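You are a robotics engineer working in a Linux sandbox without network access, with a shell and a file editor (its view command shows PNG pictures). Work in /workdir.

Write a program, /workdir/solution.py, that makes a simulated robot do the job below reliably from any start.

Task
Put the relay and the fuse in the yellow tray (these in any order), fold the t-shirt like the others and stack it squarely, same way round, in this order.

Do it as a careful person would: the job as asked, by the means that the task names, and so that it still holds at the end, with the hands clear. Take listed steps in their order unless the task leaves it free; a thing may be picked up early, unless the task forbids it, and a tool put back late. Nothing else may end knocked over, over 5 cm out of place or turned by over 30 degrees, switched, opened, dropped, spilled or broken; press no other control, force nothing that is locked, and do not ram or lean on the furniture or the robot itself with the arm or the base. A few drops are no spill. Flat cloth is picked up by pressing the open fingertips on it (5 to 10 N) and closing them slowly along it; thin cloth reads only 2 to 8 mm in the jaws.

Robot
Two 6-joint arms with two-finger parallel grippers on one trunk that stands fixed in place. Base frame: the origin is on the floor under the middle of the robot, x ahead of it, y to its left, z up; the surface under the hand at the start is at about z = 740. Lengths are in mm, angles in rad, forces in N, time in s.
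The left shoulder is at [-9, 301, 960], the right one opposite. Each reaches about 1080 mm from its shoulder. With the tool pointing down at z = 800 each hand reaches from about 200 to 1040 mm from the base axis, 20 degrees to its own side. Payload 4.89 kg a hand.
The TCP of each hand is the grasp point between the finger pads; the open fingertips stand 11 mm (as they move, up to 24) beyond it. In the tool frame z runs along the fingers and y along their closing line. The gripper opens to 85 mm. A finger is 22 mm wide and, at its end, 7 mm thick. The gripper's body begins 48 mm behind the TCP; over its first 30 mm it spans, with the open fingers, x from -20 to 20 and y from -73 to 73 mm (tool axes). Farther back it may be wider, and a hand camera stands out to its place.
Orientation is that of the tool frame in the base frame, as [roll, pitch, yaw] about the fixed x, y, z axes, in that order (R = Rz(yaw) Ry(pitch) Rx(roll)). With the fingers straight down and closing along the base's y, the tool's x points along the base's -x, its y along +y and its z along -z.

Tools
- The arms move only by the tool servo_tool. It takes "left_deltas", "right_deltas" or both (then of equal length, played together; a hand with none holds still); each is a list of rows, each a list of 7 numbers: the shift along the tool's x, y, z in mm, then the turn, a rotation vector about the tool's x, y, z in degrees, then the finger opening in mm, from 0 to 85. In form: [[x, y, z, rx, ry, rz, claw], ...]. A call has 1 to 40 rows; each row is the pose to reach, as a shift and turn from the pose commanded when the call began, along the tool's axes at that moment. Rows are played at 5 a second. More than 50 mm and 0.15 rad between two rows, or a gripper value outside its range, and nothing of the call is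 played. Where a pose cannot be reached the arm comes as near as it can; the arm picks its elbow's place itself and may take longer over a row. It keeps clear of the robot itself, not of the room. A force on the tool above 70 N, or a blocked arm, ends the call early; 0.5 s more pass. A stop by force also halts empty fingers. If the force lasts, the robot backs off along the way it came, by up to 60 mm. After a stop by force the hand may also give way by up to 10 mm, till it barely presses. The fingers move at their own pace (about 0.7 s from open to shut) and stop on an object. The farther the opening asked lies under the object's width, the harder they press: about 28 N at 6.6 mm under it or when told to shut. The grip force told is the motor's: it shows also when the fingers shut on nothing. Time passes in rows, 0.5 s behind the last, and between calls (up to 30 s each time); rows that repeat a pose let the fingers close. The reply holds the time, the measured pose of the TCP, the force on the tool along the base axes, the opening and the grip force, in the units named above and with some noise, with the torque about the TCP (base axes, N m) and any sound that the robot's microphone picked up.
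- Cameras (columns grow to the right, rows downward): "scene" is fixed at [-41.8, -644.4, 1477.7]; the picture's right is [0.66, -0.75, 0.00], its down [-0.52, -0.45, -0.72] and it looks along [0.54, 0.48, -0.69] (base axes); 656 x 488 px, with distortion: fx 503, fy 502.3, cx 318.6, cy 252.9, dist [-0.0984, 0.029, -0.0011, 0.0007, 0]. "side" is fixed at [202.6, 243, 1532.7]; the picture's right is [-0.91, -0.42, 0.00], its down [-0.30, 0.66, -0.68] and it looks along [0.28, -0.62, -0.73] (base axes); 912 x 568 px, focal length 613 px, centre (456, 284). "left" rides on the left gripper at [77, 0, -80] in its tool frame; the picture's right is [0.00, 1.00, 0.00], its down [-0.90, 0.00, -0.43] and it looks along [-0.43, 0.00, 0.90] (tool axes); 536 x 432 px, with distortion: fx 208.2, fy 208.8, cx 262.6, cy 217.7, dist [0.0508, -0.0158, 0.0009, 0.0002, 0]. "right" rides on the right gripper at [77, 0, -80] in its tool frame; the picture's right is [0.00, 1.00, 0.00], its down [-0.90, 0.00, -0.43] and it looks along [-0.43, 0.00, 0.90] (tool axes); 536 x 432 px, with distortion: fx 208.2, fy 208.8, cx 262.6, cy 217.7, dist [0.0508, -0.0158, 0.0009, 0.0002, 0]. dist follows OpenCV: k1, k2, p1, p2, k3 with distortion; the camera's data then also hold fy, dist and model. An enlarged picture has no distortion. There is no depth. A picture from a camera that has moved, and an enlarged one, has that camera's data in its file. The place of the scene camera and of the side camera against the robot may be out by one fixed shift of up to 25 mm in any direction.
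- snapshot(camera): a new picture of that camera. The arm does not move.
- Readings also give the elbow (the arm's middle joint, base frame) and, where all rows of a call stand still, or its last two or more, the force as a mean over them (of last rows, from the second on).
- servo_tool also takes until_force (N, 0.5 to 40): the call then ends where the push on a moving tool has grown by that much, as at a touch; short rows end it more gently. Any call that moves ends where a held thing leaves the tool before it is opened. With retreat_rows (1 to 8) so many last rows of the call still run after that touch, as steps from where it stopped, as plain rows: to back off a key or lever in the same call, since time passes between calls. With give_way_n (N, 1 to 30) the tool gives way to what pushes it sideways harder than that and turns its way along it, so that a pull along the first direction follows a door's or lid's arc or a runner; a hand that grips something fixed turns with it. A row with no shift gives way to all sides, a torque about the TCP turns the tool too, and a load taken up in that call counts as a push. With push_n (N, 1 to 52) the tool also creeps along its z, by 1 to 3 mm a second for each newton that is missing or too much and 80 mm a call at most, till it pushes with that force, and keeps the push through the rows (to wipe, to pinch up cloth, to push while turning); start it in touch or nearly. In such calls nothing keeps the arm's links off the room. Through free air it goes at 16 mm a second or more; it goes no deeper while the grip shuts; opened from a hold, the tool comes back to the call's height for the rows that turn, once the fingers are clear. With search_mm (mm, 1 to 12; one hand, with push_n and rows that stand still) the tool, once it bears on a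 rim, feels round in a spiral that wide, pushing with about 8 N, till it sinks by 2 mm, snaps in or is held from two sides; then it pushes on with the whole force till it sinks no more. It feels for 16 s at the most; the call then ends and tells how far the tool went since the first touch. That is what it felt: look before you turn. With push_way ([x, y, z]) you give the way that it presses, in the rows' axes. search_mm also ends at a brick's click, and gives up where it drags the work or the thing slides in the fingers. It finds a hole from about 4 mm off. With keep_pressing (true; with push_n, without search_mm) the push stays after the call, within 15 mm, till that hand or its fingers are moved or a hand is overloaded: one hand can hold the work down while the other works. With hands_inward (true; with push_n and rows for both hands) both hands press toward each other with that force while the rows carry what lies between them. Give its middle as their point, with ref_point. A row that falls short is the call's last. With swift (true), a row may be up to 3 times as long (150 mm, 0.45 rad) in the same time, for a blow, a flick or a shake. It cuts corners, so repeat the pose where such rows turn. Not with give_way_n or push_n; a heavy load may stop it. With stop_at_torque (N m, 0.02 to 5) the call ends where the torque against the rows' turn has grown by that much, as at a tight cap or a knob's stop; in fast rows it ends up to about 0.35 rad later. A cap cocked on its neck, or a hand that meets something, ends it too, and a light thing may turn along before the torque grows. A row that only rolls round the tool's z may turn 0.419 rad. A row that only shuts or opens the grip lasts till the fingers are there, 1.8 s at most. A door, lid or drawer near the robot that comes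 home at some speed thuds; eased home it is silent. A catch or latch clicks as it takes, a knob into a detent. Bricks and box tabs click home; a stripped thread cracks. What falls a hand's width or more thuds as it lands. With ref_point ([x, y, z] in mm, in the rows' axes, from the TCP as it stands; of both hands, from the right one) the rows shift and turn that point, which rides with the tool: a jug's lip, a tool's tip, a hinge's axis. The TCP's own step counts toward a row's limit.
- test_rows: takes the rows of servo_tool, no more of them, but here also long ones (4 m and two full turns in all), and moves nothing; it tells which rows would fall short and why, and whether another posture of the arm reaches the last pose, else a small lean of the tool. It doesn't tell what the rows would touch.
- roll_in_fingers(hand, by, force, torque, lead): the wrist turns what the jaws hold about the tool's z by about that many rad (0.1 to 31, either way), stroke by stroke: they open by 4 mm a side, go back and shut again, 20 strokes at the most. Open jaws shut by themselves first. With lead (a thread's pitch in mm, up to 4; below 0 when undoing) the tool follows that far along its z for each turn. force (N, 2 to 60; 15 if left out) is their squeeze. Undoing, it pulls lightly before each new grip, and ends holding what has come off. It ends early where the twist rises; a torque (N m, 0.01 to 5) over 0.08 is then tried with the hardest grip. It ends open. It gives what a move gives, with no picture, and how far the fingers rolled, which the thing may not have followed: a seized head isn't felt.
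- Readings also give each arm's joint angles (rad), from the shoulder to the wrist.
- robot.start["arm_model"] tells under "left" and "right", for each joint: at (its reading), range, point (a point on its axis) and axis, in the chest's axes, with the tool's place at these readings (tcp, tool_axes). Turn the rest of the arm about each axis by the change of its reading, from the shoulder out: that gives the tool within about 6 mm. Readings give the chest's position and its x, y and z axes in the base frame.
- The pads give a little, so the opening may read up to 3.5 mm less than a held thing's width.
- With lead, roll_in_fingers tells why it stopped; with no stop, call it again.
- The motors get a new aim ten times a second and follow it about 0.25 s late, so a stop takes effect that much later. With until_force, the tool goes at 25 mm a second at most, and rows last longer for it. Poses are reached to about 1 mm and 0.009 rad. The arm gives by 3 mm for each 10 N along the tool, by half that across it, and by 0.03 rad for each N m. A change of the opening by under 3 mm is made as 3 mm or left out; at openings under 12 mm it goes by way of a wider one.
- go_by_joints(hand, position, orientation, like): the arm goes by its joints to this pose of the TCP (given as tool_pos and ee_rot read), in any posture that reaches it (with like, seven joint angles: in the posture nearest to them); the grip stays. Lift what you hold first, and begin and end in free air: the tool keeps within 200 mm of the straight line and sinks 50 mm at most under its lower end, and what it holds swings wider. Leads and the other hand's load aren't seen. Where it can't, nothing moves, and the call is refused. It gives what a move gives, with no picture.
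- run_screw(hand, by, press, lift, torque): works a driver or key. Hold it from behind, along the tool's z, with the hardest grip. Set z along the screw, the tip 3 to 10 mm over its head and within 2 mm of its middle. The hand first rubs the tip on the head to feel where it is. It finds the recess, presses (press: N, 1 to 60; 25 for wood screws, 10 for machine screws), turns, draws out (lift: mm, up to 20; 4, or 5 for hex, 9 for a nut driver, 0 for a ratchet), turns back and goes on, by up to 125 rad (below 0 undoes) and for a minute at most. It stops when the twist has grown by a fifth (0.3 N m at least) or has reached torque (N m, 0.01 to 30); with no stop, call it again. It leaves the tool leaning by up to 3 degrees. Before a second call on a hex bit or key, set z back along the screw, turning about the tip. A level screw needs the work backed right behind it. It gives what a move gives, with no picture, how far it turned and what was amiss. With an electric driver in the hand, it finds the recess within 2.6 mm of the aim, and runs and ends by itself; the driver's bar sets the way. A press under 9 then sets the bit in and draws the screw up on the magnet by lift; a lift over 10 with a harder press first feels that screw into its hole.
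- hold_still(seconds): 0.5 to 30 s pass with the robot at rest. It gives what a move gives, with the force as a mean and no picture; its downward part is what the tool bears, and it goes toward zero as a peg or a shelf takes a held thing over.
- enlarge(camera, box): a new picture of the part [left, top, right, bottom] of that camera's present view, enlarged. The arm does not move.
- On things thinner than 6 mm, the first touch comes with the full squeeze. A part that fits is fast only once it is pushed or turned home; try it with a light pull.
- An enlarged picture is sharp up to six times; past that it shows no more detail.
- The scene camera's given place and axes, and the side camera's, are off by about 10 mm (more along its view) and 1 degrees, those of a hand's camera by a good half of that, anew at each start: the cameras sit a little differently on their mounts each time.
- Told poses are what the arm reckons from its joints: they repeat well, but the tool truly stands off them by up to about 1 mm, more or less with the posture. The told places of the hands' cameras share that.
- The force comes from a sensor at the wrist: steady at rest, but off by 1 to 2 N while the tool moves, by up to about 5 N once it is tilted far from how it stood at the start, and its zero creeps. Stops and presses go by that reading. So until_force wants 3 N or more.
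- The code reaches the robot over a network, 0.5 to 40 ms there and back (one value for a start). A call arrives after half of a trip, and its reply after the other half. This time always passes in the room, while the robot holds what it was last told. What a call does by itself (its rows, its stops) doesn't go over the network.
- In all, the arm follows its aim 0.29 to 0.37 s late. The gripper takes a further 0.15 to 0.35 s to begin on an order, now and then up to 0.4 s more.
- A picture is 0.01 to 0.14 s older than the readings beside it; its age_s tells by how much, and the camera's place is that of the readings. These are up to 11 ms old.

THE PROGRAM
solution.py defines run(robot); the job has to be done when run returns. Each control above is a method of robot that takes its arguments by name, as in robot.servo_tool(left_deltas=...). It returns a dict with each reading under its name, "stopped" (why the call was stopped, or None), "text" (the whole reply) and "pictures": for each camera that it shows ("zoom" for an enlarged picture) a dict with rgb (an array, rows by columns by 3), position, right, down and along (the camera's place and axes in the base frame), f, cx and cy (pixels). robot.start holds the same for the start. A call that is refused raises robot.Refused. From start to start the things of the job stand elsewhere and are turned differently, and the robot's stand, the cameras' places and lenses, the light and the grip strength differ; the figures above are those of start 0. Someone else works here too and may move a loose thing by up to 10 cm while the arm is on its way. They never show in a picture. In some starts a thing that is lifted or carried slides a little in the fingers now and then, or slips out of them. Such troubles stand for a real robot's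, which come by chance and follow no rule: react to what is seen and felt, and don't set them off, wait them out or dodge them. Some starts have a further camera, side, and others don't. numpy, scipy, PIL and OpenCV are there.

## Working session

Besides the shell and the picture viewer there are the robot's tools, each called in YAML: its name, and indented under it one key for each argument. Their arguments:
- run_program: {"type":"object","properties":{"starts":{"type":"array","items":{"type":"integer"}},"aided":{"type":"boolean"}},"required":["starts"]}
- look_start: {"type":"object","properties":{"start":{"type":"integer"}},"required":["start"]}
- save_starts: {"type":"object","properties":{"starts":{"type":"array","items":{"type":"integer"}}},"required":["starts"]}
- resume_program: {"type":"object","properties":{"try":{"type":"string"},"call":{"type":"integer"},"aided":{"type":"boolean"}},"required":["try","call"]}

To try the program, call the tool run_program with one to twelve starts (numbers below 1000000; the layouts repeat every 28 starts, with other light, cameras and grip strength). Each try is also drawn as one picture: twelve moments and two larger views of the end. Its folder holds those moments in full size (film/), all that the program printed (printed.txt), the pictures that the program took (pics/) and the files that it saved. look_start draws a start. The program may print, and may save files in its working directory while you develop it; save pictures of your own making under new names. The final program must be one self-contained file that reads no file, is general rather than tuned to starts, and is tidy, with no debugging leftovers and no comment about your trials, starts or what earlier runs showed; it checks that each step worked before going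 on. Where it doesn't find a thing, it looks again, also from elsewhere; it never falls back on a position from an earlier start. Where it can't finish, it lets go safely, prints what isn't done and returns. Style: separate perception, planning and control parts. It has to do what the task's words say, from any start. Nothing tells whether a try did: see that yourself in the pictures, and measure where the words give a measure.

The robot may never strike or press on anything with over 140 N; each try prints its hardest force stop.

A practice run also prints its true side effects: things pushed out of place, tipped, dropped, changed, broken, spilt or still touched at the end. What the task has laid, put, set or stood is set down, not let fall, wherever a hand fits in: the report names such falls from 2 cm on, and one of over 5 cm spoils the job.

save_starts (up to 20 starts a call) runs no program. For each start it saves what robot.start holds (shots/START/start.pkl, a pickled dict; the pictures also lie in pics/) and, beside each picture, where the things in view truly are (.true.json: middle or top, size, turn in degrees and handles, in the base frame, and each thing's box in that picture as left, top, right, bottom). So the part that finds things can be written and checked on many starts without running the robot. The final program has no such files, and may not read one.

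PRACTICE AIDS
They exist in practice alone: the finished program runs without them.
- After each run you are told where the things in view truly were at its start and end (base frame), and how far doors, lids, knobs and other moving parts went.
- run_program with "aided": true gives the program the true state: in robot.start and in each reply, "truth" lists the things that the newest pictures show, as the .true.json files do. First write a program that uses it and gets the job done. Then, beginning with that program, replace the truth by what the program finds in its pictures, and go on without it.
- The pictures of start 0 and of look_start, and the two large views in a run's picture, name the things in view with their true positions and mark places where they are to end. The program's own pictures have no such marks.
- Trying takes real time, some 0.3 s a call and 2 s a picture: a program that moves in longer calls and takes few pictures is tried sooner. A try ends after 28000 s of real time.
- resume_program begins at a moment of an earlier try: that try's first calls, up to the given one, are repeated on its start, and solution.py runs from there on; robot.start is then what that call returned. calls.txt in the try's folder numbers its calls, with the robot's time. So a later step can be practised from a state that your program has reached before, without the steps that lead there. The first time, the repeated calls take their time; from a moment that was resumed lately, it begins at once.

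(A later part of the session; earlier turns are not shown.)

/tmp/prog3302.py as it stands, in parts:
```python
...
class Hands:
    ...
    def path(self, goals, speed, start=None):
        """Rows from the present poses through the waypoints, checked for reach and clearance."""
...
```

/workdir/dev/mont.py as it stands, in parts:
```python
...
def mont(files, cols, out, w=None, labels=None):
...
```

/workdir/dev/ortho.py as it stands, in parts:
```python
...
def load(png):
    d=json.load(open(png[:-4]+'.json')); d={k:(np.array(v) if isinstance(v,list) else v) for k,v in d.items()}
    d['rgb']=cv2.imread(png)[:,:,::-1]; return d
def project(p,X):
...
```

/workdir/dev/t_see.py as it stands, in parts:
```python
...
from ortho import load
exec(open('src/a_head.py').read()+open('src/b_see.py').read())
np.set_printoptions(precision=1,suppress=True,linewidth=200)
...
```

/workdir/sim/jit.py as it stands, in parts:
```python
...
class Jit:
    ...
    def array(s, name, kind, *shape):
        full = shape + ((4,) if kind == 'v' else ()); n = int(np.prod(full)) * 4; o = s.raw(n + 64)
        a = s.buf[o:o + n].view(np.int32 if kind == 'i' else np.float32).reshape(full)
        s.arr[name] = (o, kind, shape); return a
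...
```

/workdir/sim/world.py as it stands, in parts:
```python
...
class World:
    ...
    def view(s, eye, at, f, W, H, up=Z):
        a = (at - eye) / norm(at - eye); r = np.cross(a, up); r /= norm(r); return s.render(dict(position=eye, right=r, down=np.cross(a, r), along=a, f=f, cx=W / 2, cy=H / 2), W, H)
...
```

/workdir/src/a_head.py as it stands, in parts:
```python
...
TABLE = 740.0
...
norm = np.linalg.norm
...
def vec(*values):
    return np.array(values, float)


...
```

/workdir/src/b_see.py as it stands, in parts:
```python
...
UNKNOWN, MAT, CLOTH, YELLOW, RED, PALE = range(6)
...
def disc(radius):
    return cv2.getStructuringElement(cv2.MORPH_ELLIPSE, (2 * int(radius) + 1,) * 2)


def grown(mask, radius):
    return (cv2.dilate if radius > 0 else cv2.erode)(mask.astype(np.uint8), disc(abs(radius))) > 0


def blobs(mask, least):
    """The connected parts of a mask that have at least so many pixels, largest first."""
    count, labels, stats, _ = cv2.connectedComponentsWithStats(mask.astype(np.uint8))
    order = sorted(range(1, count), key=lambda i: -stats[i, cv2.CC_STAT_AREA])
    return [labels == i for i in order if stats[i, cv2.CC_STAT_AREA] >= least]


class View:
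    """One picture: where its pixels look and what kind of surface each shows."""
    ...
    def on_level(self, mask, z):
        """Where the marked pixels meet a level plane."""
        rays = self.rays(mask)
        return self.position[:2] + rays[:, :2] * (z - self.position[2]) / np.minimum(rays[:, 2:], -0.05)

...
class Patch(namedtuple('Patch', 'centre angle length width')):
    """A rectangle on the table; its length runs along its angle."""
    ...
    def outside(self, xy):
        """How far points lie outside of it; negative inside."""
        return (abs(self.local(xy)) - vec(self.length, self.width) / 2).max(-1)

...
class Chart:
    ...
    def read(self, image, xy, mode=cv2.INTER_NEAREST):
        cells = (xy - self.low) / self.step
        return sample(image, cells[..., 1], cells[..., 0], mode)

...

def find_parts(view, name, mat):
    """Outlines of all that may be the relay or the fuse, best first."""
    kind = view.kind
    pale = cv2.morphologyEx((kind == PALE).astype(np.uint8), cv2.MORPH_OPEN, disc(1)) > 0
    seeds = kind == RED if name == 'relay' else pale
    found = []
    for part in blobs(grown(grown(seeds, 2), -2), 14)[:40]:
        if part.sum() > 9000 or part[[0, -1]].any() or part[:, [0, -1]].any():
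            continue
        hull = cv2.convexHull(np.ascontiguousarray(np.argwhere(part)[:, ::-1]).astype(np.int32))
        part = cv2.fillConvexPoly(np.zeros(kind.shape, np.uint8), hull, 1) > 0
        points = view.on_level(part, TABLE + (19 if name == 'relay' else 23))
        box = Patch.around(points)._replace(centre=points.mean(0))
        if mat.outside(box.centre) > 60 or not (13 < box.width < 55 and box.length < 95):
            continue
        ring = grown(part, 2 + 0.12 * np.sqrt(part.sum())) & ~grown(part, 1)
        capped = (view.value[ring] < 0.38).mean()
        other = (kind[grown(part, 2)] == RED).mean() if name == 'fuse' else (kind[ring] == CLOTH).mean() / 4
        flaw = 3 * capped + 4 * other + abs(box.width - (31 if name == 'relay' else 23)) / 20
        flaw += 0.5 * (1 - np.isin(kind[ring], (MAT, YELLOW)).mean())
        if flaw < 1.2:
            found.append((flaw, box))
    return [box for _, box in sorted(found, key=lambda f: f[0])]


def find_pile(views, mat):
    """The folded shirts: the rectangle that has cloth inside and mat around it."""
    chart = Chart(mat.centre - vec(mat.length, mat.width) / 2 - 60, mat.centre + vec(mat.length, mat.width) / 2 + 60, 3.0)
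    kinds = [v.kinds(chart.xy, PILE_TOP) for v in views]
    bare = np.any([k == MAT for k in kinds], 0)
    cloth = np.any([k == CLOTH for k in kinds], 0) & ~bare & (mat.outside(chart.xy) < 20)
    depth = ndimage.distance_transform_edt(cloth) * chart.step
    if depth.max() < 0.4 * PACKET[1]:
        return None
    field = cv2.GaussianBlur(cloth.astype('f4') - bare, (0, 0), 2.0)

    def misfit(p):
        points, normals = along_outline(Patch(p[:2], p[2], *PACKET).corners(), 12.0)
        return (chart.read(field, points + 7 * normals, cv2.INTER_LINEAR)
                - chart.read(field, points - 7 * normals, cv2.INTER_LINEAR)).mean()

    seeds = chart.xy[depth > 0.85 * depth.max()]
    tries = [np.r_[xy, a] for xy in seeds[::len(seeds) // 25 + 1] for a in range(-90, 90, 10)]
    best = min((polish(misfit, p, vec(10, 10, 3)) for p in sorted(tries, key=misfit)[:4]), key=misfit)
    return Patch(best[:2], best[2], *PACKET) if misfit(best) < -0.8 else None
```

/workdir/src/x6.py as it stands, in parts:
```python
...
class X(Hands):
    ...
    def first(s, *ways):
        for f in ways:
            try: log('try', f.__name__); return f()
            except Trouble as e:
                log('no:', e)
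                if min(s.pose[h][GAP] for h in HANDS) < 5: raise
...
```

```bash
cd /workdir/runs; for i in 0 1 2 3 4 5 6 7 8 9 10 11; do echo == $i; cut -c1-330 011_start$i/log.txt | grep -v '^  ' | head -14; cat 011_start$i/printed.txt | sort | uniq -c | head -4; done; ls 011_start0/pics | head -40; cat ../dev/mont.py ../dev/ortho.py
```

```text
== 0
mat Patch(centre=array([ 597.5, -545. ]), angle=0.0, length=np.float64(685.0), width=np.float64(1200.0)) 
tray Patch(centre=array([536.3, -44.7]), angle=0.29122310876846313, length=164.49359130859375, width=126.92122650146484) 
pile Patch(centre=array([ 535.3, -851.5]), angle=np.float64(1.3454731114852345), length=372.0, width=286.0) {'left': [array([-0.5,  0.1,  1.1, -0. ]), array([-0.5,  0.4,  1.2, -0. ]), array([-0.5,  0.2,  1. , -0. ]), array([-0.5,  0.3,  1. , -0. ]), array([-0.5,  0.2,  1. , -0. ])], 'right': [array([ 3.9,  0.3, -0.9, -0. ]), arr
Traceback (most recent call last):
<run_path>.Trouble: the relay or the fuse is not in the tray

      8 Trying again: the relay is no longer where it was.
== 1
mat Patch(centre=array([ 597.5, -537.5]), angle=0.0, length=np.float64(685.0), width=np.float64(1195.0)) 
tray Patch(centre=array([538.4, -45.1]), angle=-0.2813568115234375, length=165.9887237548828, width=125.77769470214844) 
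pile Patch(centre=array([ 495.5, -883.1]), angle=np.float64(-5.527522200380174), length=372.0, width=286.0) {'left': [array([-8.2,  3.2, -0.2,  0. ]), array([-8.3,  3. , -0.3,  0. ]), array([-8.1,  3.2, -0.4,  0. ])], 'right': [array([-2.6, -5.6,  4.9,  0. ]), array([-2.6, -5.6,  4.6,  0. ]), array([-2.5, -5.6,  4.9,  0. ])]} 3.
Traceback (most recent call last):
<run_path>.Trouble: the relay or the fuse is not in the tray

      8 Trying again: the relay is no longer where it was.
== 2
mat Patch(centre=array([ 842.5, -297.5]), angle=0.0, length=np.float64(685.0), width=np.float64(1195.0)) 
tray Patch(centre=array([782.3, 197.6]), angle=-0.6265182495117188, length=167.20989990234375, width=127.81232452392578) 
pile Patch(centre=array([ 713.4, -662.5]), angle=np.float64(-3.2103716004698746), length=372.0, width=286.0) {'left': [array([ 5.1,  1.5, -4.7,  0. ]), array([ 5.2,  2. , -4.5,  0. ]), array([ 5.3,  1.5, -4.9,  0. ])], 'right': [array([-6. ,  0.3, 10.4,  0. ]), array([-6. ,  0.1, 10.2,  0. ]), array([-5.8, -0.2, 10. ,  0. ])]} 3
picked relay left [599.  145.8 767.6 -14.    0.    0.   10. ] 21.8 {'name': 'relay', 'centre': [601.0, 144.0, 758.0], 'size': [28.0, 22.0, 36.0], 'yaw': 166.0, 'tilt': 0, 'foot_top_z': [740.0, 776.0]} 12.4
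Traceback (most recent call last):
<run_path>.Trouble: the relay is not to be seen

== 3
mat Patch(centre=array([ 950., -245.]), angle=0.0, length=np.float64(690.0), width=np.float64(1200.0)) 
tray Patch(centre=array([882.4, 252.4]), angle=0.17560970783233643, length=167.8416748046875, width=131.8332061767578) 
pile Patch(centre=array([ 818.5, -665.3]), angle=np.float64(-2.9931130461428705), length=372.0, width=286.0) {'left': [array([-3. , -4.9, -3.4, -0. ]), array([-3. , -4.8, -3.7, -0. ]), array([-2.9, -4.9, -3.6, -0. ])], 'right': [array([ 4.3, -3.2, -0.6,  0. ]), array([ 4.1, -3.1, -0.7, -0. ]), array([ 4.2, -3.3, -0.8,  0. ])]} 4
Traceback (most recent call last):
<run_path>.Trouble: the relay or the fuse is not in the tray

      8 Trying again: the relay is no longer where it was.
== 4
mat Patch(centre=array([ 647.5, -287.5]), angle=0.0, length=np.float64(695.0), width=np.float64(1195.0)) 
tray Patch(centre=array([473.4, 182.8]), angle=5.125349521636963, length=168.79254150390625, width=128.25210571289062) 
pile Patch(centre=array([ 573. , -697.8]), angle=np.float64(0.9667410237853471), length=372.0, width=286.0) {'left': [array([ 4.1,  4.7, -0.8, -0. ]), array([ 4.1,  4.7, -0.9, -0. ]), array([ 4.1,  4.7, -0.9, -0. ])], 'right': [array([ 4.2,  3.3, 12.8,  0. ]), array([ 4.2,  3.3, 12.8,  0. ]), array([ 4.2,  3.5, 12.9,  0. ])]} 4.
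Traceback (most recent call last):
<run_path>.Trouble: the relay or the fuse is not in the tray

      8 Trying again: the relay is no longer where it was.
== 5
mat Patch(centre=array([ 595., -145.]), angle=0.0, length=np.float64(680.0), width=np.float64(1200.0)) 
tray Patch(centre=array([410.3, 224.3]), angle=-44.37321853637695, length=168.13800048828125, width=128.49746704101562) 
pile Patch(centre=array([ 489.5, -538.8]), angle=np.float64(8.59990494363052), length=372.0, width=286.0) {'left': [array([-2.3, -7. , -4.4, -0. ]), array([-2.2, -7.2, -4.5, -0. ]), array([-2.2, -6.8, -4.4, -0. ])], 'right': [array([ 3.5, -2.4,  7.3,  0. ]), array([ 3.6, -2.6,  7.4,  0. ]), array([ 3.8, -2.7,  7. ,  0. ])]} 4.0
picked relay left [415.7 399.3 767.6   8.   -3.8  -1.3  10. ] 28.1 {'name': 'relay', 'centre': [418.0, 399.0, 758.0], 'size': [28.0, 22.0, 36.0], 'yaw': 98.0, 'tilt': 0, 'foot_top_z': [740.0, 776.0]} 12.2
Traceback (most recent call last):
<run_path>.Trouble: the relay is not to be seen

== 6
mat Patch(centre=array([ 550. , -297.5]), angle=0.0, length=np.float64(690.0), width=np.float64(1205.0)) 
tray Patch(centre=array([486.5, 207.5]), angle=0.4175187945365906, length=165.3677215576172, width=127.92233276367188) 
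pile Patch(centre=array([ 384., -678.]), angle=np.float64(0.052066834956621046), length=372.0, width=286.0) {'left': [array([-1.3, -0.3,  1.1, -0. ]), array([-1.3, -0.2,  1.2, -0. ]), array([-1.2, -0.2,  1. , -0. ])], 'right': [array([-3.2,  3.5,  4.1,  0. ]), array([-3.3,  3.5,  4. ,  0. ]), array([-3.1,  3.5,  4.3,  0. ])]} 3.
picked relay right [239.5  64.1 767.6  -3.1   0.    0.   10. ] 22.1 {'name': 'relay', 'centre': [239.0, 64.0, 759.0], 'size': [28.0, 22.0, 36.0], 'yaw': -3.0, 'tilt': 0, 'foot_top_z': [741.0, 777.0]} 13.2
Traceback (most recent call last):
<run_path>.Trouble: the relay is not to be seen

== 7
mat Patch(centre=array([ 755. , -287.5]), angle=0.0, length=np.float64(690.0), width=np.float64(1195.0)) 
tray Patch(centre=array([690.6, 196.7]), angle=-0.0955810546875, length=169.62399291992188, width=127.10249328613281) 
pile Patch(centre=array([ 672.4, -631.5]), angle=np.float64(-1.753423843812845), length=372.0, width=286.0) {'left': [array([ 3.8, -0.1, -8.9, -0. ]), array([ 3.9, -0.1, -8.9, -0. ]), array([ 4. ,  0.1, -9.1, -0. ])], 'right': [array([-0.4,  6.9, -2.6,  0. ]), array([-0.4,  6.9, -2.7,  0. ])]} 3.9
picked relay left [474.9 232.3 767.6  69.9   0.    0.   10. ] 22.1 {'name': 'relay', 'centre': [475.0, 233.0, 758.0], 'size': [28.0, 22.0, 36.0], 'yaw': -111.0, 'tilt': 0, 'foot_top_z': [740.0, 776.0]} 12.6
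Traceback (most recent call last):
<run_path>.Trouble: the relay is not to be seen

== 8
mat Patch(centre=array([750.,   0.]), angle=0.0, length=np.float64(690.0), width=np.float64(1200.0)) 
tray Patch(centre=array([545.9, 423.9]), angle=-2.1382217407226562, length=169.99375915527344, width=131.1744384765625) 
pile Patch(centre=array([ 627.1, -369.5]), angle=np.float64(-5.644823136211816), length=372.0, width=286.0) {'left': [array([-2.3,  8.1, 10.6, -0. ]), array([-2.9,  7.3, 10.7, -0. ]), array([-2.3,  8.2, 10.8, -0. ])], 'right': [array([1.6, 1.2, 2.6, 0. ]), array([1.6, 1.2, 2.4, 0. ]), array([1.6, 1.2, 2.2, 0. ])]} 3.9
Traceback (most recent call last):
<run_path>.Trouble: the relay or the fuse is not in the tray

      8 Trying again: the relay is no longer where it was.
== 9
mat Patch(centre=array([ 905., -250.]), angle=0.0, length=np.float64(690.0), width=np.float64(1210.0)) 
tray Patch(centre=array([741.4, 165.9]), angle=-83.405996799469, length=168.22659301757812, width=132.08145141601562) 
pile Patch(centre=array([ 825.4, -644.4]), angle=np.float64(4.3661843157734594), length=372.0, width=286.0) {'left': [array([-0.1, -5.3, -5.5, -0. ]), array([-0.1, -5.2, -5.5, -0. ]), array([-0.1, -5.2, -5.6, -0. ])], 'right': [array([-5.3, -3. ,  7.9,  0. ]), array([-5.3, -3. ,  7.8,  0. ]), array([-5.3, -3.1,  7.8,  0. ])]} 4.
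Traceback (most recent call last):
<run_path>.Trouble: the relay or the fuse is not in the tray

      8 Trying again: the relay is no longer where it was.
== 10
mat Patch(centre=array([ 747.5, -697.5]), angle=0.0, length=np.float64(685.0), width=np.float64(1195.0)) 
tray Patch(centre=array([ 688.8, -196.8]), angle=0.06410825997591019, length=167.8141632080078, width=128.34275817871094) 
pile Patch(centre=array([  639.9, -1017.2]), angle=np.float64(-8.30777311765176), length=372.0, width=286.0) {'left': [array([-0.3,  6.5,  3.1,  0. ]), array([-0.3,  6.4,  3.2, -0. ]), array([-0.3,  6.4,  3.2, -0. ])], 'right': [array([ 3.3,  1. , -3.1, -0. ]), array([ 3.3,  0.9, -3.2, -0. ]), array([ 2.9,  1.5, -3.7, -0. ])]} 3
picked relay right [ 433.5 -176.1  767.6   16.     0.     0.    10. ] 28.5 {'name': 'relay', 'centre': [435.0, -176.0, 758.0], 'size': [28.0, 22.0, 36.0], 'yaw': -73.0, 'tilt': 0, 'foot_top_z': [740.0, 776.0]} 13.1
Traceback (most recent call last):
<run_path>.Trouble: the relay is not to be seen

== 11
mat Patch(centre=array([ 852.5, -695. ]), angle=0.0, length=np.float64(705.0), width=np.float64(1200.0)) 
tray Patch(centre=array([ 794.2, -191.9]), angle=-0.10370635986328125, length=173.6161346435547, width=130.18240356445312) 
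pile Patch(centre=array([  768.4, -1034.3]), angle=np.float64(5.600996010425176), length=372.0, width=286.0) {'left': [array([-5.6, -5.7, -9.1,  0. ]), array([-5.6, -5.6, -9. ,  0. ]), array([-5.5, -5.7, -9.1,  0. ])], 'right': [array([ 2.4, -1.8, 14.8,  0. ]), array([ 2.5, -1.9, 14.1,  0. ]), array([ 2.6, -2. , 14.2,  0. ])]} 3
Traceback (most recent call last):
<run_path>.Trouble: the relay or the fuse is not in the tray

      8 Trying again: the relay is no longer where it was.
000_left.json
000_left.png
000_right.json
000_right.png
000_scene.json
000_scene.png
000_side.json
000_side.png
002_left.json
002_left.png
003_right.json
003_right.png
005_left.json
005_left.png
006_right.json
006_right.png
009_left.json
009_left.png
010_right.json
010_right.png
012_left.json
012_left.png
013_right.json
013_right.png
015_left.json
015_left.png
018_left.json
018_left.png
020_left.json
020_left.png
022_left.json
022_left.png
024_left.json
024_left.png
027_left.json
027_left.png
029_left.json
029_left.png
031_left.json
031_left.png
import sys, cv2, numpy as np
def mont(files, cols, out, w=None, labels=None):
    ims=[]
    for i,f in enumerate(files):
        im=cv2.imread(f) if isinstance(f,str) else f
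        if im is None: im=np.zeros((100,100,3),np.uint8)
        if w: im=cv2.resize(im,(w,int(im.shape[0]*w/im.shape[1])),interpolation=cv2.INTER_AREA)
        im=im.copy()
        lab=labels[i] if labels else (f[-28:] if isinstance(f,str) else str(i))
        cv2.putText(im,lab,(3,14),cv2.FONT_HERSHEY_SIMPLEX,0.45,(0,0,0),3)
        cv2.putText(im,lab,(3,14),cv2.FONT_HERSHEY_SIMPLEX,0.45,(0,255,255),1)
        ims.append(im)
    H=max(i.shape[0] for i in ims);W=max(i.shape[1] for i in ims)
    rows=(len(ims)+cols-1)//cols
    M=np.zeros((rows*H,cols*W,3),np.uint8)
    for k,im in enumerate(ims):
        r,c=divmod(k,cols);M[r*H:r*H+im.shape[0],c*W:c*W+im.shape[1]]=im
    cv2.imwrite(out,M)
if __name__=='__main__':
    mont(sys.argv[4:],int(sys.argv[1]),sys.argv[3],int(sys.argv[2]) or None)
import json,pickle,glob,numpy as np,cv2
def load(png):
    d=json.load(open(png[:-4]+'.json')); d={k:(np.array(v) if isinstance(v,list) else v) for k,v in d.items()}
    d['rgb']=cv2.imread(png)[:,:,::-1]; return d
def project(p,X):
    d=np.asarray(X,float)-p['position']; z=d@p['along']; zz=np.maximum(z,1e-3); x=d@p['right']/zz; y=d@p['down']/zz
    r2=x*x+y*y
    if 'dist' in p:
        k1,k2,p1,p2,k3=p['dist']; s=1+k1*r2+k2*r2*r2+k3*r2**3
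        x,y=x*s+2*p1*x*y+p2*(r2+2*x*x),y*s+p1*(r2+2*y*y)+2*p2*x*y
    u=p['cx']+p['f']*x; v=p['cy']+p.get('fy',p['f'])*y
    bad=(z<1)|(r2>3.2)
    return np.where(bad,-9999,u),np.where(bad,-9999,v)
def ortho(p,x0,x1,y0,y1,res=2,z=740):
    X,Y=np.meshgrid(np.arange(x1,x0,-res),np.arange(y1,y0,-res),indexing='ij')
    u,v=project(p,np.stack([X,Y,np.full(X.shape,z)],-1))
    return cv2.remap(np.ascontiguousarray(p['rgb']),u.astype('f4'),v.astype('f4'),cv2.INTER_LINEAR)
def grid(im,x0,x1,y0,y1,res,step=100):
    im=np.ascontiguousarray(im)
    for x in range(int(np.ceil(x0/step))*step,int(x1),step):
        r=int((x1-x)/res); im[r,::4]=255; cv2.putText(im,str(x),(0,r),0,0.35,(255,255,0),1)
    for y in range(int(np.ceil(y0/step))*step,int(y1),step):
        c=min(int((y1-y)/res),im.shape[1]-1); im[::4,c]=255; cv2.putText(im,str(y),(c,im.shape[0]-3),0,0.35,(255,255,0),1)
    return im
```

```bash
cd /workdir/runs; python3 ../dev/mont.py 3 536 ../view/a.png 011_start0/pics/009_left.png 011_start4/pics/009_left.png 011_start9/pics/009_left.png $(ls 011_start2/pics/*left.png | sed -n '4,9p'); cat 011_start2/calls.txt | cut -c1-100 | head -32
```

```text
1 1.8 s servo_tool
2 1.8 s snapshot
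3 1.9 s snapshot
4 3.9 s servo_tool
5 3.9 s snapshot
6 4.0 s snapshot
7 6.3 s servo_tool
8 6.3 s snapshot
9 8.2 s servo_tool
10 8.2 s snapshot
11 9.9 s servo_tool
12 12.4 s servo_tool
13 14.1 s servo_tool
14 14.1 s snapshot
15 15.4 s servo_tool
16 17.4 s servo_tool
17 19.7 s servo_tool
18 21.0 s servo_tool
19 22.2 s servo_tool
20 22.2 s snapshot
21 24.3 s servo_tool
22 24.3 s snapshot
23 24.3 s snapshot
24 25.7 s servo_tool
25 25.7 s snapshot
26 25.7 s snapshot
27 28.2 s servo_tool
28 28.3 s snapshot
29 28.3 s snapshot
```

View /workdir/view/a.png

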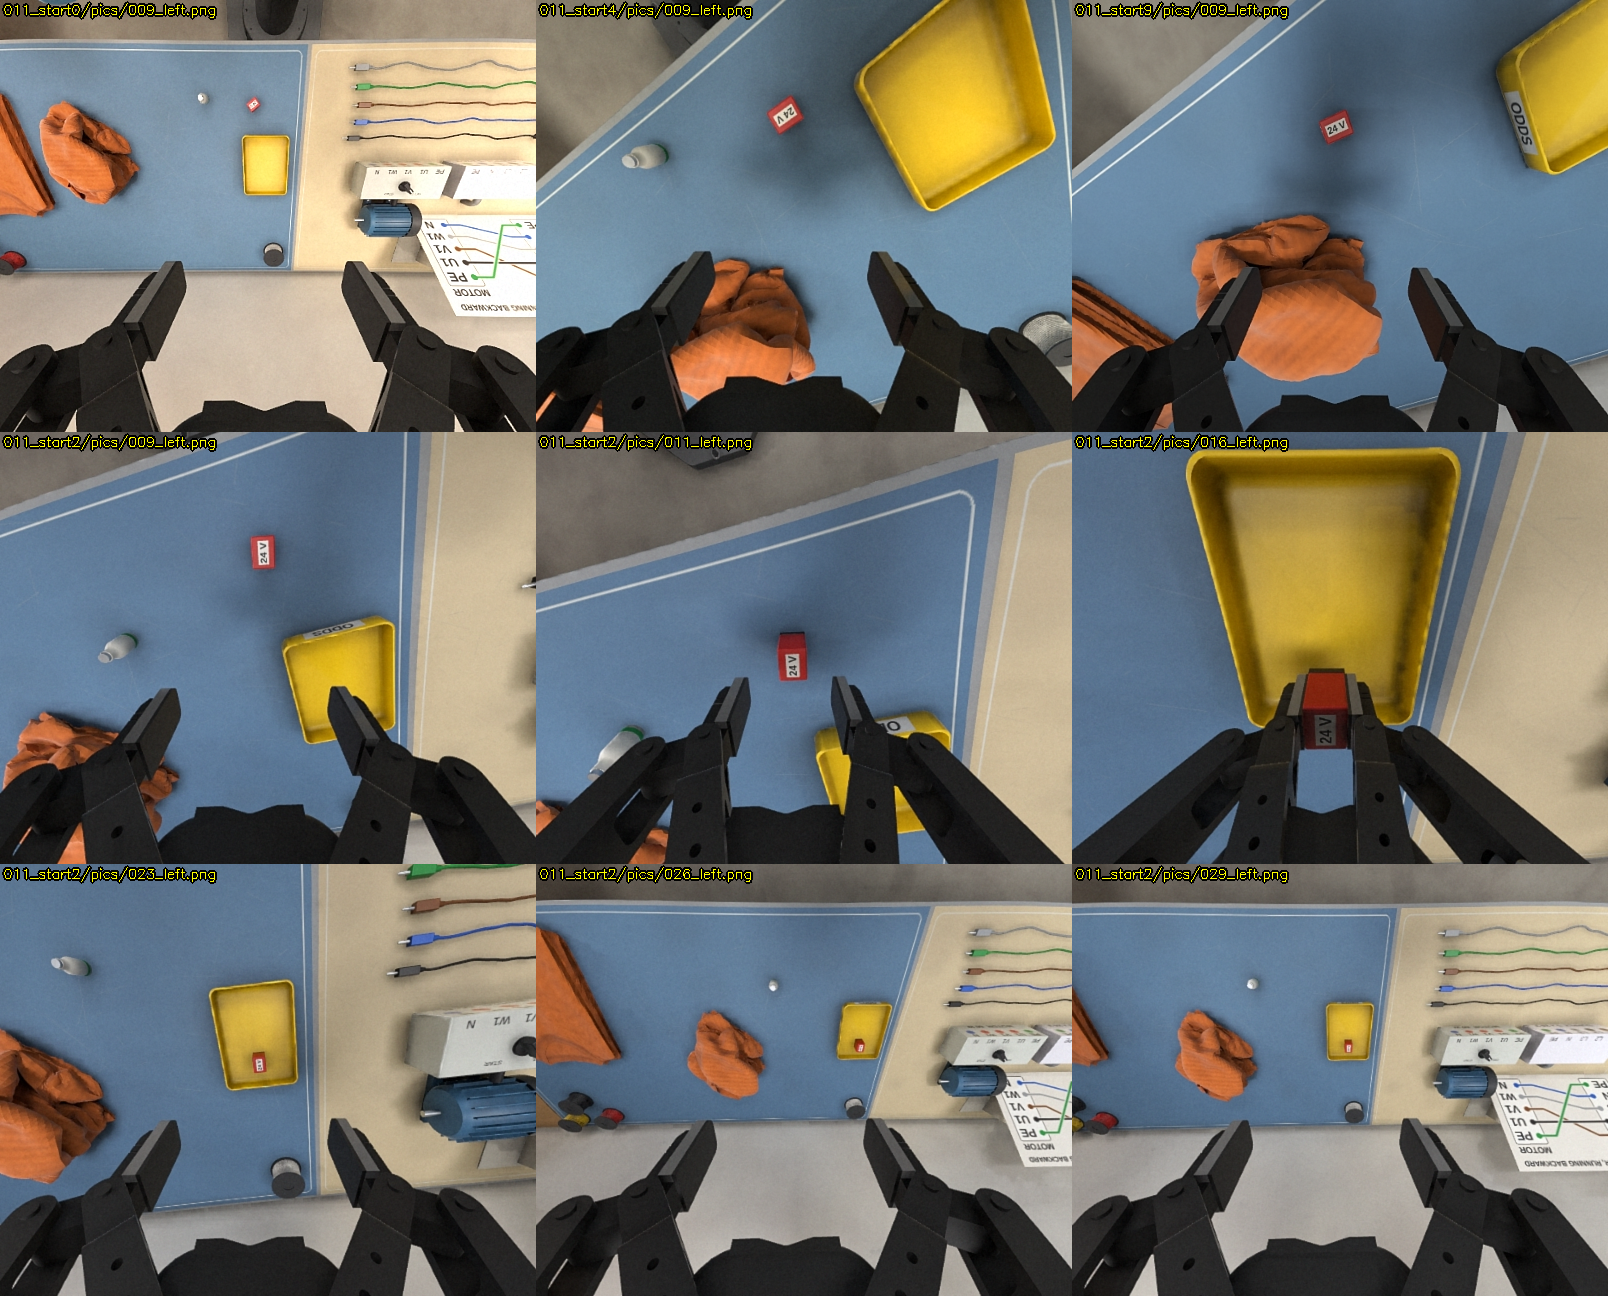

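```bash
cd /workdir; cat > dev/lib.py <<'E'
import sys, glob, json, numpy as np, cv2
sys.path.insert(0,'/workdir/dev')
from ortho import load
from mont import mont
G={}
def lib(*parts):
    src=''.join(open(f'/workdir/src/{p}.py').read() for p in parts)
    exec(compile(src,'lib','exec'),G); return G
PAL=np.array([[40,40,40],[180,120,60],[40,120,240],[0,230,230],[60,0,255],[255,255,255]],np.uint8)
E
cat > /tmp/t.py <<'E'
import sys; sys.path.insert(0,'/workdir/dev')
from lib import *
globals().update(lib('a_head','b_see'))
ims=[];lab=[]
for s in (0,1,3,4,8,9,11,2,5,6,7,10):
    o=json.load(open(f'runs/011_start{s}/out.json')); t=o['truth']['relay']['centre']
    fs=sorted(glob.glob(f'runs/011_start{s}/pics/0*_[lr]*.png'))
    best=[]
    for f in fs:
        n=int(f.split('/')[-1][:3])
        if (s in (2,5,6,7,10) and n<22) : continue
        v=View(load(f)); u,w=v.project(vec(*t[:2]),770); d=norm(v.position-t)
        if 30<u<500 and 30<w<300: best.append((d,f,int(u),int(w),v))
    for d,f,u,w,v in (min(best,key=lambda b:b[0]),max(best,key=lambda b:b[0])):
        a=np.clip(v.rgb[w-24:w+24,u-24:u+24,::-1],0,255).astype('u1'); b=PAL[v.kind[w-24:w+24,u-24:u+24]]
        ims.append(cv2.resize(np.hstack([a,b]),None,fx=4,fy=4,interpolation=0)); lab.append(f'{s} {f[-13:]} {d:.0f}')
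mont(ims,4,'view/a.png',None,lab)
E
python3 /tmp/t.py
```

```text
(no output)
```

View /workdir/view/a.png

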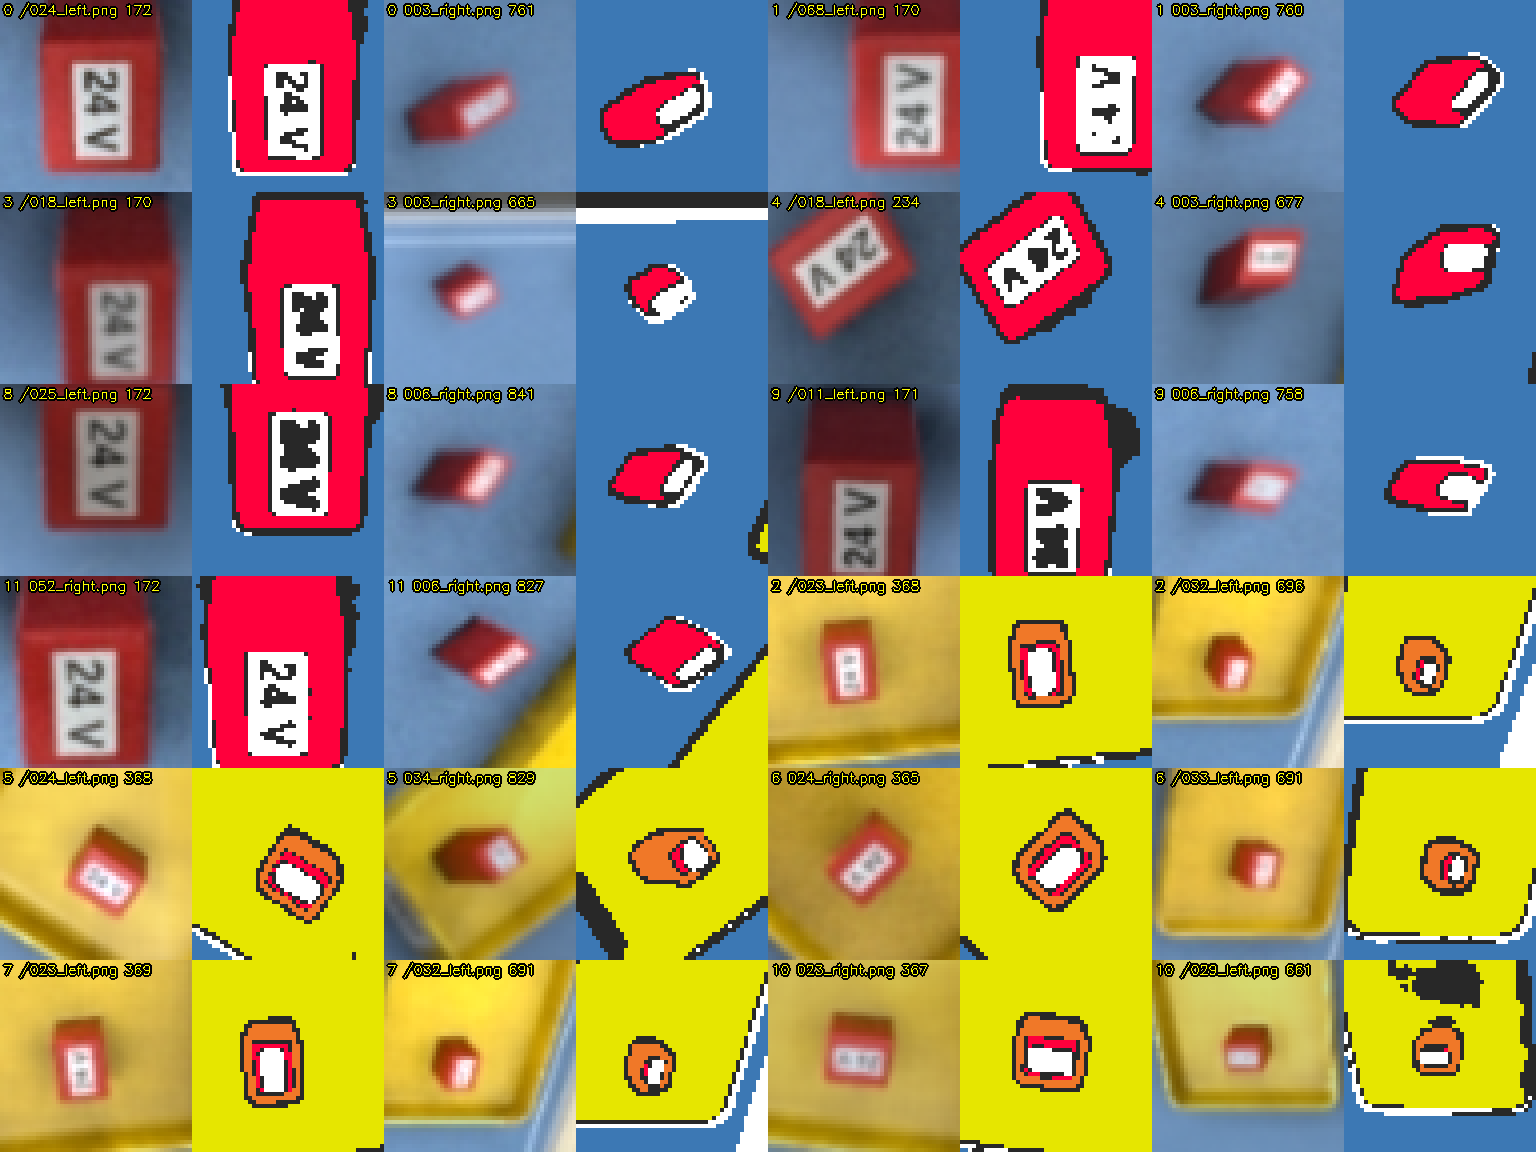

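```bash
cd /workdir; cat dev/t_see.py; ls shots | wc -l; ls shots/0 shots/0/pics; python3 - <<'E'
import re
s=open('src/b_see.py').read()
old=s[s.index("def find_parts"):s.index("def find_pile")]
new='''def find_parts(view, name, mat):
    """Outlines of all that may be the relay or the fuse, best first."""
    kind = view.kind
    reddish = (kind == RED) | (kind == CLOTH)
    pale = cv2.morphologyEx((kind == PALE).astype(np.uint8), cv2.MORPH_OPEN, disc(1)) > 0
    seeds = (kind == RED, reddish & grown(kind == YELLOW, 12)) if name == 'relay' else (pale,)
    found = []
    for part in (p for mask in seeds for p in blobs(grown(grown(mask, 2), -2), 14)[:40]):
        if part.sum() > 9000 or part[[0, -1]].any() or part[:, [0, -1]].any():
            continue
        hull = cv2.convexHull(np.ascontiguousarray(np.argwhere(part)[:, ::-1]).astype(np.int32))
        part = cv2.fillConvexPoly(np.zeros(kind.shape, np.uint8), hull, 1) > 0
        points = view.on_level(part, TABLE + (19 if name == 'relay' else 23))
        box = Patch.around(points)._replace(centre=points.mean(0))
        if mat.outside(box.centre) > 60 or not (13 < box.width < 55 and box.length < 95):
            continue
        ring = grown(part, 2 + 0.12 * np.sqrt(part.sum())) & ~grown(part, 1)
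        around = grown(part, 4 + 0.3 * np.sqrt(part.sum())) & ~part
        flaw = 3 * (view.value[ring] < 0.55 * np.percentile(view.value[around], 70)).mean()
        flaw += 0.5 * (1 - np.isin(kind[ring], (MAT, YELLOW)).mean())
        if name == 'relay':
            flaw += (kind[ring] == CLOTH).mean() + abs(box.width - 31) / 20 + 0.5 * ((kind[part] == PALE).mean() < 0.02)
        else:
            flaw += 4 * reddish[grown(part, 2)].mean() + abs(box.width - 23) / 20
        if flaw < 1.2:
            found.append((flaw, box))
    return [box for _, box in sorted(found, key=lambda f: f[0])]


'''
open('src/b_see.py','w').write(s.replace(old,new))
E
cat > dev/t_parts.py <<'E'
import sys; sys.path.insert(0,'/workdir/dev')
from lib import *
g=lib('a_head','b_see')
src=open('src/b_see.py').read(); src=src[src.index('def find_parts'):src.index('def find_pile')].replace('flaw < 1.2','flaw < 2').replace('[box for _, box in sorted(found, key=lambda f: f[0])]','sorted(found, key=lambda f: f[0])'); exec(src,g)
globals().update(g)
for d in sys.argv[1:]:
    o=json.load(open(d+'/out.json')); m=o['mat']; mat=Patch(vec(*m[:2]),0,*m[2:])
    start={t['name']:t for t in o.get('first',[])}
    row={'relay':[], 'fuse':[]}
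    fs=sorted(glob.glob(d+'/pics/0*_[lr]*.png'))[2:16]
    for f in fs:
        v=View(load(f))
        for n in row:
            ts=[vec(*T[n]['centre']) for T in (o['truth'],start) if n in T]
            if not ts: continue
            c=find_parts(v,n,mat); tr=[fl for fl,b in c if min(norm(b.centre-t[:2]) for t in ts)<30]; fa=[(fl,b) for fl,b in c if min(norm(b.centre-t[:2]) for t in ts)>=30]
            row[n].append(('%.1f'%tr[0] if tr else '-')+('/%.1f@%d,%d'%(fa[0][0],*fa[0][1].centre) if fa and fa[0][0]<1.4 else ''))
    for n in row: print(d[-8:],n,*row[n])
E
python3 dev/t_parts.py runs/011_start*
```

```text
import sys,glob,json; sys.path.insert(0,'dev')
from ortho import load
exec(open('src/a_head.py').read()+open('src/b_see.py').read())
np.set_printoptions(precision=1,suppress=True,linewidth=200)
M=[];R=[]
for k in range(28):
  for c in ('left','right'):
    p=load(f'shots/{k}/pics/000_{c}.png'); v=View(p); m=v.mount_error()
    if m is None: print('none',k,c); continue
    M.append(m); w=View(p,m)
    for t in json.load(open(f'shots/{k}/pics/000_{c}.true.json'))['things']:
        if t['name'] in('relay','fuse'):
            e=[]
            for x in (v,w):
                f=find_parts(x,t['name'],Patch(vec(*t['centre'][:2]),0,900,1300)); e.append(f[0].centre-t['centre'][:2] if f else vec(999,999))
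            if abs(e[1]).max()>30: print(k,c,t['name'],t.get('box'),e[1],len(f))
            else: R.append(np.r_[e[0],e[1]])
M=np.array(M); M[:,3]*=57.3; print(M.mean(0).round(2).tolist(),M.std(0)); R=np.array(R); print(len(R),R.mean(0),R.std(0))
28
shots/0:
pics
start.pkl

shots/0/pics:
000_left.json
000_left.png
000_left.true.json
000_right.json
000_right.png
000_right.true.json
000_scene.json
000_scene.png
000_scene.true.json
000_side.json
000_side.png
000_side.true.json
1_start0 relay - 0.4 - - - - - 0.5 0.3 1.3 0.2 0.3 1.3 0.2
1_start0 fuse 0.2 0.1/0.7@831,-42 0.1 0.3/1.4@834,-39 0.2 -/0.8@835,-48 0.1 0.2/1.1@836,-41 0.1 - 0.1 0.1 - 0.2
1_start1 relay 1.3 0.4 - - - - - - - 0.4 0.3 1.2 0.4 0.3
1_start1 fuse 0.2 0.0 0.1/1.0@816,-11 0.2 0.1/1.0@815,-16 0.2 0.1/1.3@817,-11 0.3 0.1/1.1@816,-11 0.1 0.2/1.0@216,-176 - 0.2 0.2/1.1@931,-241
_start10 relay -/1.0@423,-172 -/0.6@432,-184 -/0.6@425,-176 - -/0.5@434,-178 -/0.3@435,-178 - 0.1 0.2 0.4 0.1 0.3 0.2 0.3
_start10 fuse -/1.4@803,-777 - -/1.0@807,-767 - - -/0.9@594,-187 - - -/1.1@797,-768 - -/1.3@797,-768 - - -
_start11 relay 0.9 0.3 0.5 0.3 0.2 1.6 0.6 0.3 1.6 0.5 0.3 1.6 0.6 0.2
_start11 fuse 0.2/0.8@1092,-169 0.1 0.3 0.4/1.1@1064,-171 - - - - - - - - - -
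1_start2 relay -/0.9@594,134 -/0.3@592,153 -/0.5@596,129 - -/0.4@597,139 -/0.5@599,140 - 0.3 0.2 - 0.4 - 0.1 0.2
1_start2 fuse 0.2 0.1 0.1 0.4 0.2 1.8/1.2@689,219 - 0.1 0.1 0.4 0.1 - 0.0 0.1
1_start3 relay 1.1 0.7 - - - - 0.9 - 0.4 1.4 - - - 0.8
1_start3 fuse 0.1/0.6@662,77 0.0/0.9@661,84 0.1/0.6@1172,275 -/0.7@1179,242 0.0/0.5@1170,271 - 0.1/1.3@1171,283 - 0.2 0.1/0.6@575,99 -/0.7@1167,275 0.1/0.9@1174,270 -/0.9@1167,255 0.1
1_start4 relay 0.6 0.3 - 0.8 0.4 0.6 0.4 0.6 0.4 0.6 0.4 0.6 0.4 0.6
1_start4 fuse 0.1/1.3@858,220 0.1/0.7@701,-879 0.1/1.1@857,211 0.1/1.2@874,222 0.1 0.2 0.1 0.2 0.1 0.1 0.1 0.2 0.1 0.2
1_start5 relay -/0.9@421,404 -/1.1@411,388 -/0.7@418,398 - -/0.4@422,404 -/0.5@425,402 - 0.1 0.4 0.3 0.7 - 0.3 0.3
1_start5 fuse - -/1.4@826,359 -/1.1@823,368 - - - - - -/1.2@822,367 - -/1.1@820,375 - -/1.4@826,364 -
1_start6 relay - - -/0.8@233,72 - -/0.4@235,61 -/0.9@239,67 1.7 0.3 0.1 - 0.5 - 0.1 0.2
1_start6 fuse 0.1/1.1@770,232 0.0 0.2/1.0@775,224 0.3/1.0@813,-231 0.3 1.4/0.9@167,-48 -/1.3@740,231 0.2 0.1/1.2@775,225 0.2 0.2/0.9@770,226 - 0.1/1.4@778,222 0.1
1_start7 relay -/0.4@482,223 -/0.2@464,228 -/0.5@484,219 - -/0.4@478,228 -/0.5@480,233 1.7 0.4 0.2 - 0.5 - 0.1 0.2
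1_start7 fuse 0.2/1.4@972,210 0.1/1.3@961,219 0.0 0.0 - - - 0.1 0.0 0.0 0.2 - 0.1 0.1/1.4@960,209
1_start8 relay 0.4 1.8 - 0.7 0.3 1.6 0.4 0.3 1.7 0.4 0.3 1.6 0.4 0.3
1_start8 fuse 0.2/0.4@957,525 - -/1.0@963,520 -/1.2@971,506 - - 0.1 - - 0.3 - - 0.3/0.9@955,534 -
1_start9 relay 0.6 1.2 0.5 1.0 0.4 1.0 0.6 0.4 1.0 0.6 0.4 1.0 0.7 0.4
1_start9 fuse 0.1 0.1/1.1@1128,292 0.2 -/0.8@1127,274 - - 0.1 - - 0.0 - -/0.9@527,-98 0.1 -
```

```bash
cd /workdir; python3 - <<'E'
s=open('src/b_see.py').read()
old=s[s.index("def find_parts"):s.index("def find_pile")]
new='''def find_parts(view, name, mat):
    """Outlines of all that may be the relay or the fuse, best first."""
    kind, ground = view.kind, np.isin(view.kind, (MAT, YELLOW))
    redness = (view.rgb[..., 0] - view.rgb[..., 1]) / (view.rgb.sum(-1) + 30)
    seeds = (kind == RED if name == 'relay' else grown(grown(kind == PALE, -1), 1), grown(grown(~ground, -2), 2))
    found = []
    for part in (p for mask in seeds for p in blobs(grown(grown(mask, 2), -2), 14)[:40]):
        if part.sum() > 9000 or part[[0, -1]].any() or part[:, [0, -1]].any():
            continue
        hull = cv2.convexHull(np.ascontiguousarray(np.argwhere(part)[:, ::-1]).astype(np.int32))
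        part = cv2.fillConvexPoly(np.zeros(kind.shape, np.uint8), hull, 1) > 0
        points = view.on_level(part, TABLE + (19 if name == 'relay' else 23))
        box = Patch.around(points)._replace(centre=points.mean(0))
        if mat.outside(box.centre) > 60 or not (13 < box.width < 55 and box.length < 95):
            continue
        near = grown(part, 2 + 0.12 * np.sqrt(part.sum()))
        ring = near & ~grown(part, 1)
        grey = (kind == UNKNOWN) & (view.value < 0.38) & (abs(redness) < 0.03)
        red = (redness[part] > 0.08).mean()
        flaw = 3 * grey[near].mean() + 0.5 * (1 - ground[ring].mean()) + (kind[ring] == CLOTH).mean()
        if name == 'relay':
            flaw += abs(box.width - 30) / 25 + 4 * max(0, 0.4 - red) + 0.5 * ((kind[part] == PALE).mean() < 0.02)
        else:
            flaw += abs(box.width - 23) / 20 + 4 * red + 2 * max(0, 0.5 - (kind[part] == PALE).mean())
            flaw += 6 * np.isin(kind[grown(part, 2)], (RED, CLOTH)).mean()
        if flaw < 1.0:
            found.append((flaw, box))
    return [box for _, box in sorted(found, key=lambda f: f[0])]


'''
open('src/b_see.py','w').write(s.replace(old,new))
E
sed -i "s/replace('flaw < 1.2'/replace('flaw < 1.0'/" dev/t_parts.py; python3 dev/t_parts.py runs/011_start*; python3 dev/t_see.py
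```

```text
1_start0 relay 0.1 0.3 0.1 - 0.0 - 0.1 0.3 0.1 0.2 0.1 0.1 0.1 0.1
1_start0 fuse 0.0/1.2@818,-14 0.1/0.8@831,-42 0.1/1.4@820,-18 0.2/1.1@834,-39 0.0/1.3@819,-17 -/0.8@835,-48 0.1 0.1/1.1@836,-41 0.1 -/1.2@451,-31 0.1/1.4@493,-31 0.0 -/1.2@451,-31 0.1
1_start1 relay 0.1 0.3 0.1 - 0.1 - 0.1 - 0.1 0.2 0.1 0.1 0.2 0.1
1_start1 fuse 0.2 0.0 0.1/0.8@816,-11 0.1 0.1/0.8@815,-16 0.0 0.0/1.1@817,-11 0.0 0.1/0.8@816,-11 0.1 0.0/1.0@216,-176 -/1.1@452,-9 0.1/1.1@822,-18 0.1/0.8@931,-241
_start10 relay -/0.9@423,-172 -/0.5@432,-184 -/0.0@425,-177 - -/0.1@433,-178 -/0.1@435,-178 - 0.2 - 0.1 0.3 0.1 0.3 0.1
_start10 fuse -/1.1@705,-193 - - -/1.3@691,-207 -/0.7@597,-198 -/0.9@594,-187 - - - - -/1.2@968,-161 - -/1.3@968,-161 -/1.3@667,-202
_start11 relay 0.1 0.3 0.2 0.2 0.1 0.1 0.3 0.0 0.1 0.3 0.0 0.1 0.3 0.0
_start11 fuse 0.1/0.7@1092,-169 0.1/1.0@693,-183 0.1 0.0/0.9@1064,-171 - - - -/1.3@1045,-132 - - - - - -
1_start2 relay -/0.1@597,130 -/0.2@592,153 -/0.2@598,131 - -/0.1@598,139 -/0.2@599,140 - 0.1 0.1 - 0.0 - 0.2 0.3
1_start2 fuse 0.1/1.2@1064,222 0.1 0.1 0.1 0.0 1.1/1.1@689,219 - 0.0 0.1 0.0 0.1/1.2@1062,215 - 0.0 0.0
1_start3 relay 0.1 0.2 0.1 - 0.1 - 0.1 - 0.1 0.2 - 0.1 - 0.0
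1_start3 fuse 0.1/0.7@1162,265 0.0 0.1/0.8@1172,275 -/0.8@1179,242 0.0/0.5@1170,271 - 0.1/1.2@1171,283 - 0.0/1.3@806,253 0.0/0.7@569,123 -/0.8@1167,275 0.1/0.9@1174,270 -/0.9@1167,255 0.1
1_start4 relay 0.0 0.2 0.0 0.1 0.2 0.1 0.1 0.1 0.2 0.1 0.2 0.1 0.1 0.1
1_start4 fuse 0.0/1.1@858,220 0.1/1.0@701,-879 0.0/0.9@857,211 0.1/1.2@874,222 0.0 0.1 0.0 0.1 0.0 0.0 0.0 0.1 0.0 0.1
1_start5 relay -/0.0@419,399 -/0.8@411,388 -/0.1@419,402 - -/0.1@422,404 -/0.2@425,402 - 0.2 0.1 - - - 0.0 0.2
1_start5 fuse -/1.2@443,180 -/1.1@826,359 -/0.7@823,368 - - - - -/1.2@816,360 -/0.9@822,367 - -/1.3@820,375 - -/1.2@826,364 -
1_start6 relay - - -/0.5@233,72 - -/0.1@233,61 -/0.2@238,67 - 0.0 0.3 - 0.0 - 0.5 0.3
1_start6 fuse 0.1/1.0@770,232 0.0 0.2/0.9@775,224 0.2/0.8@813,-231 0.1/0.6@398,200 0.6/1.0@167,-48 - 0.1 0.1/1.1@775,225 0.2 0.2/0.8@770,226 - 0.1/1.1@778,222 0.1
1_start7 relay -/0.0@481,223 -/0.1@464,228 -/0.1@485,221 - -/0.2@478,228 -/0.2@480,233 - 0.1 0.1 - 0.1 - 0.2 0.2
1_start7 fuse 0.0/1.0@972,210 0.1/1.2@961,219 0.0/1.1@976,208 0.0 - -/0.9@594,198 - 0.0 0.0/1.3@977,204 0.0 0.2/1.4@973,219 - 0.1/1.3@980,202 0.1/1.3@960,209
1_start8 relay 0.3 0.3 0.1 0.3 0.1 0.4 0.2 0.1 0.4 0.2 0.1 0.4 0.2 0.1
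1_start8 fuse 0.2/0.6@957,525 -/1.4@966,516 -/0.9@963,520 -/1.1@971,506 - - 0.1/1.2@961,519 - - 0.1 - - 0.1/0.8@970,507 -
1_start9 relay 0.2 0.2 0.1 0.1 0.2 0.1 0.2 0.2 0.1 0.2 0.2 0.1 0.1 0.2
1_start9 fuse 0.1 0.1/0.9@1128,292 0.2 -/0.7@1127,274 - - 0.0 - - 0.0 - -/0.9@527,-98 0.1 -
0 left fuse [107, -1, 142, 33] [999. 999.] 0
0 right relay [520, 79, 544, 101] [999. 999.] 0
1 right relay None [999. 999.] 0
4 left fuse [66, -6, 107, 26] [999. 999.] 0
4 right relay [460, -10, 508, 21] [999. 999.] 0
4 right fuse None [999. 999.] 0
5 left fuse None [999. 999.] 0
5 right relay None [999. 999.] 0
5 right fuse None [999. 999.] 0
6 left relay None [999. 999.] 0
6 right relay None [999. 999.] 0
7 right relay None [999. 999.] 0
10 left fuse [228, 197, 239, 213] [999. 999.] 0
10 right fuse [457, 222, 486, 241] [999. 999.] 0
11 right relay [343, 268, 359, 285] [999. 999.] 0
12 right relay [495, 115, 536, 136] [999. 999.] 0
13 left fuse [159, 264, 175, 275] [999. 999.] 0
13 right fuse [357, 260, 375, 279] [-422.6 -382.3] 2
15 left relay None [999. 999.] 0
15 left fuse [94, -11, 123, 5] [999. 999.] 0
15 right relay None [999. 999.] 0
15 right fuse [488, 8, 536, 38] [999. 999.] 0
16 left relay [10, -10, 68, 23] [999. 999.] 0
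16 left fuse [179, -2, 206, 36] [999. 999.] 0
16 right fuse None [999. 999.] 0
17 right relay [521, 47, 543, 72] [999. 999.] 0
17 right fuse [496, 134, 538, 149] [999. 999.] 0
18 left relay [137, -11, 158, 3] [999. 999.] 0
18 right relay [517, 30, 543, 62] [999. 999.] 0
20 left relay [247, -10, 273, 18] [999. 999.] 0
20 left fuse None [480.6 397.6] 1
20 right relay [529, 44, 543, 66] [999. 999.] 0
22 left relay None [999. 999.] 0
22 left fuse [139, -11, 151, -6] [999. 999.] 0
22 right relay [450, -11, 480, 3] [999. 999.] 0
23 right fuse None [999. 999.] 0
24 left relay None [999. 999.] 0
24 left fuse None [999. 999.] 0
24 right relay [473, -10, 487, -2] [999. 999.] 0
25 left relay None [999. 999.] 0
25 right relay None [999. 999.] 0
25 right fuse None [999. 999.] 0
26 left fuse None [999. 999.] 0
26 right fuse None [999. 999.] 0
[-0.34, -0.03, 0.05, 0.0] [3.2 3.8 6.4 0.4]
68 [-0.7  0.1 -0.7 -1.1] [5.6 6.9 2.7 3.3]
```

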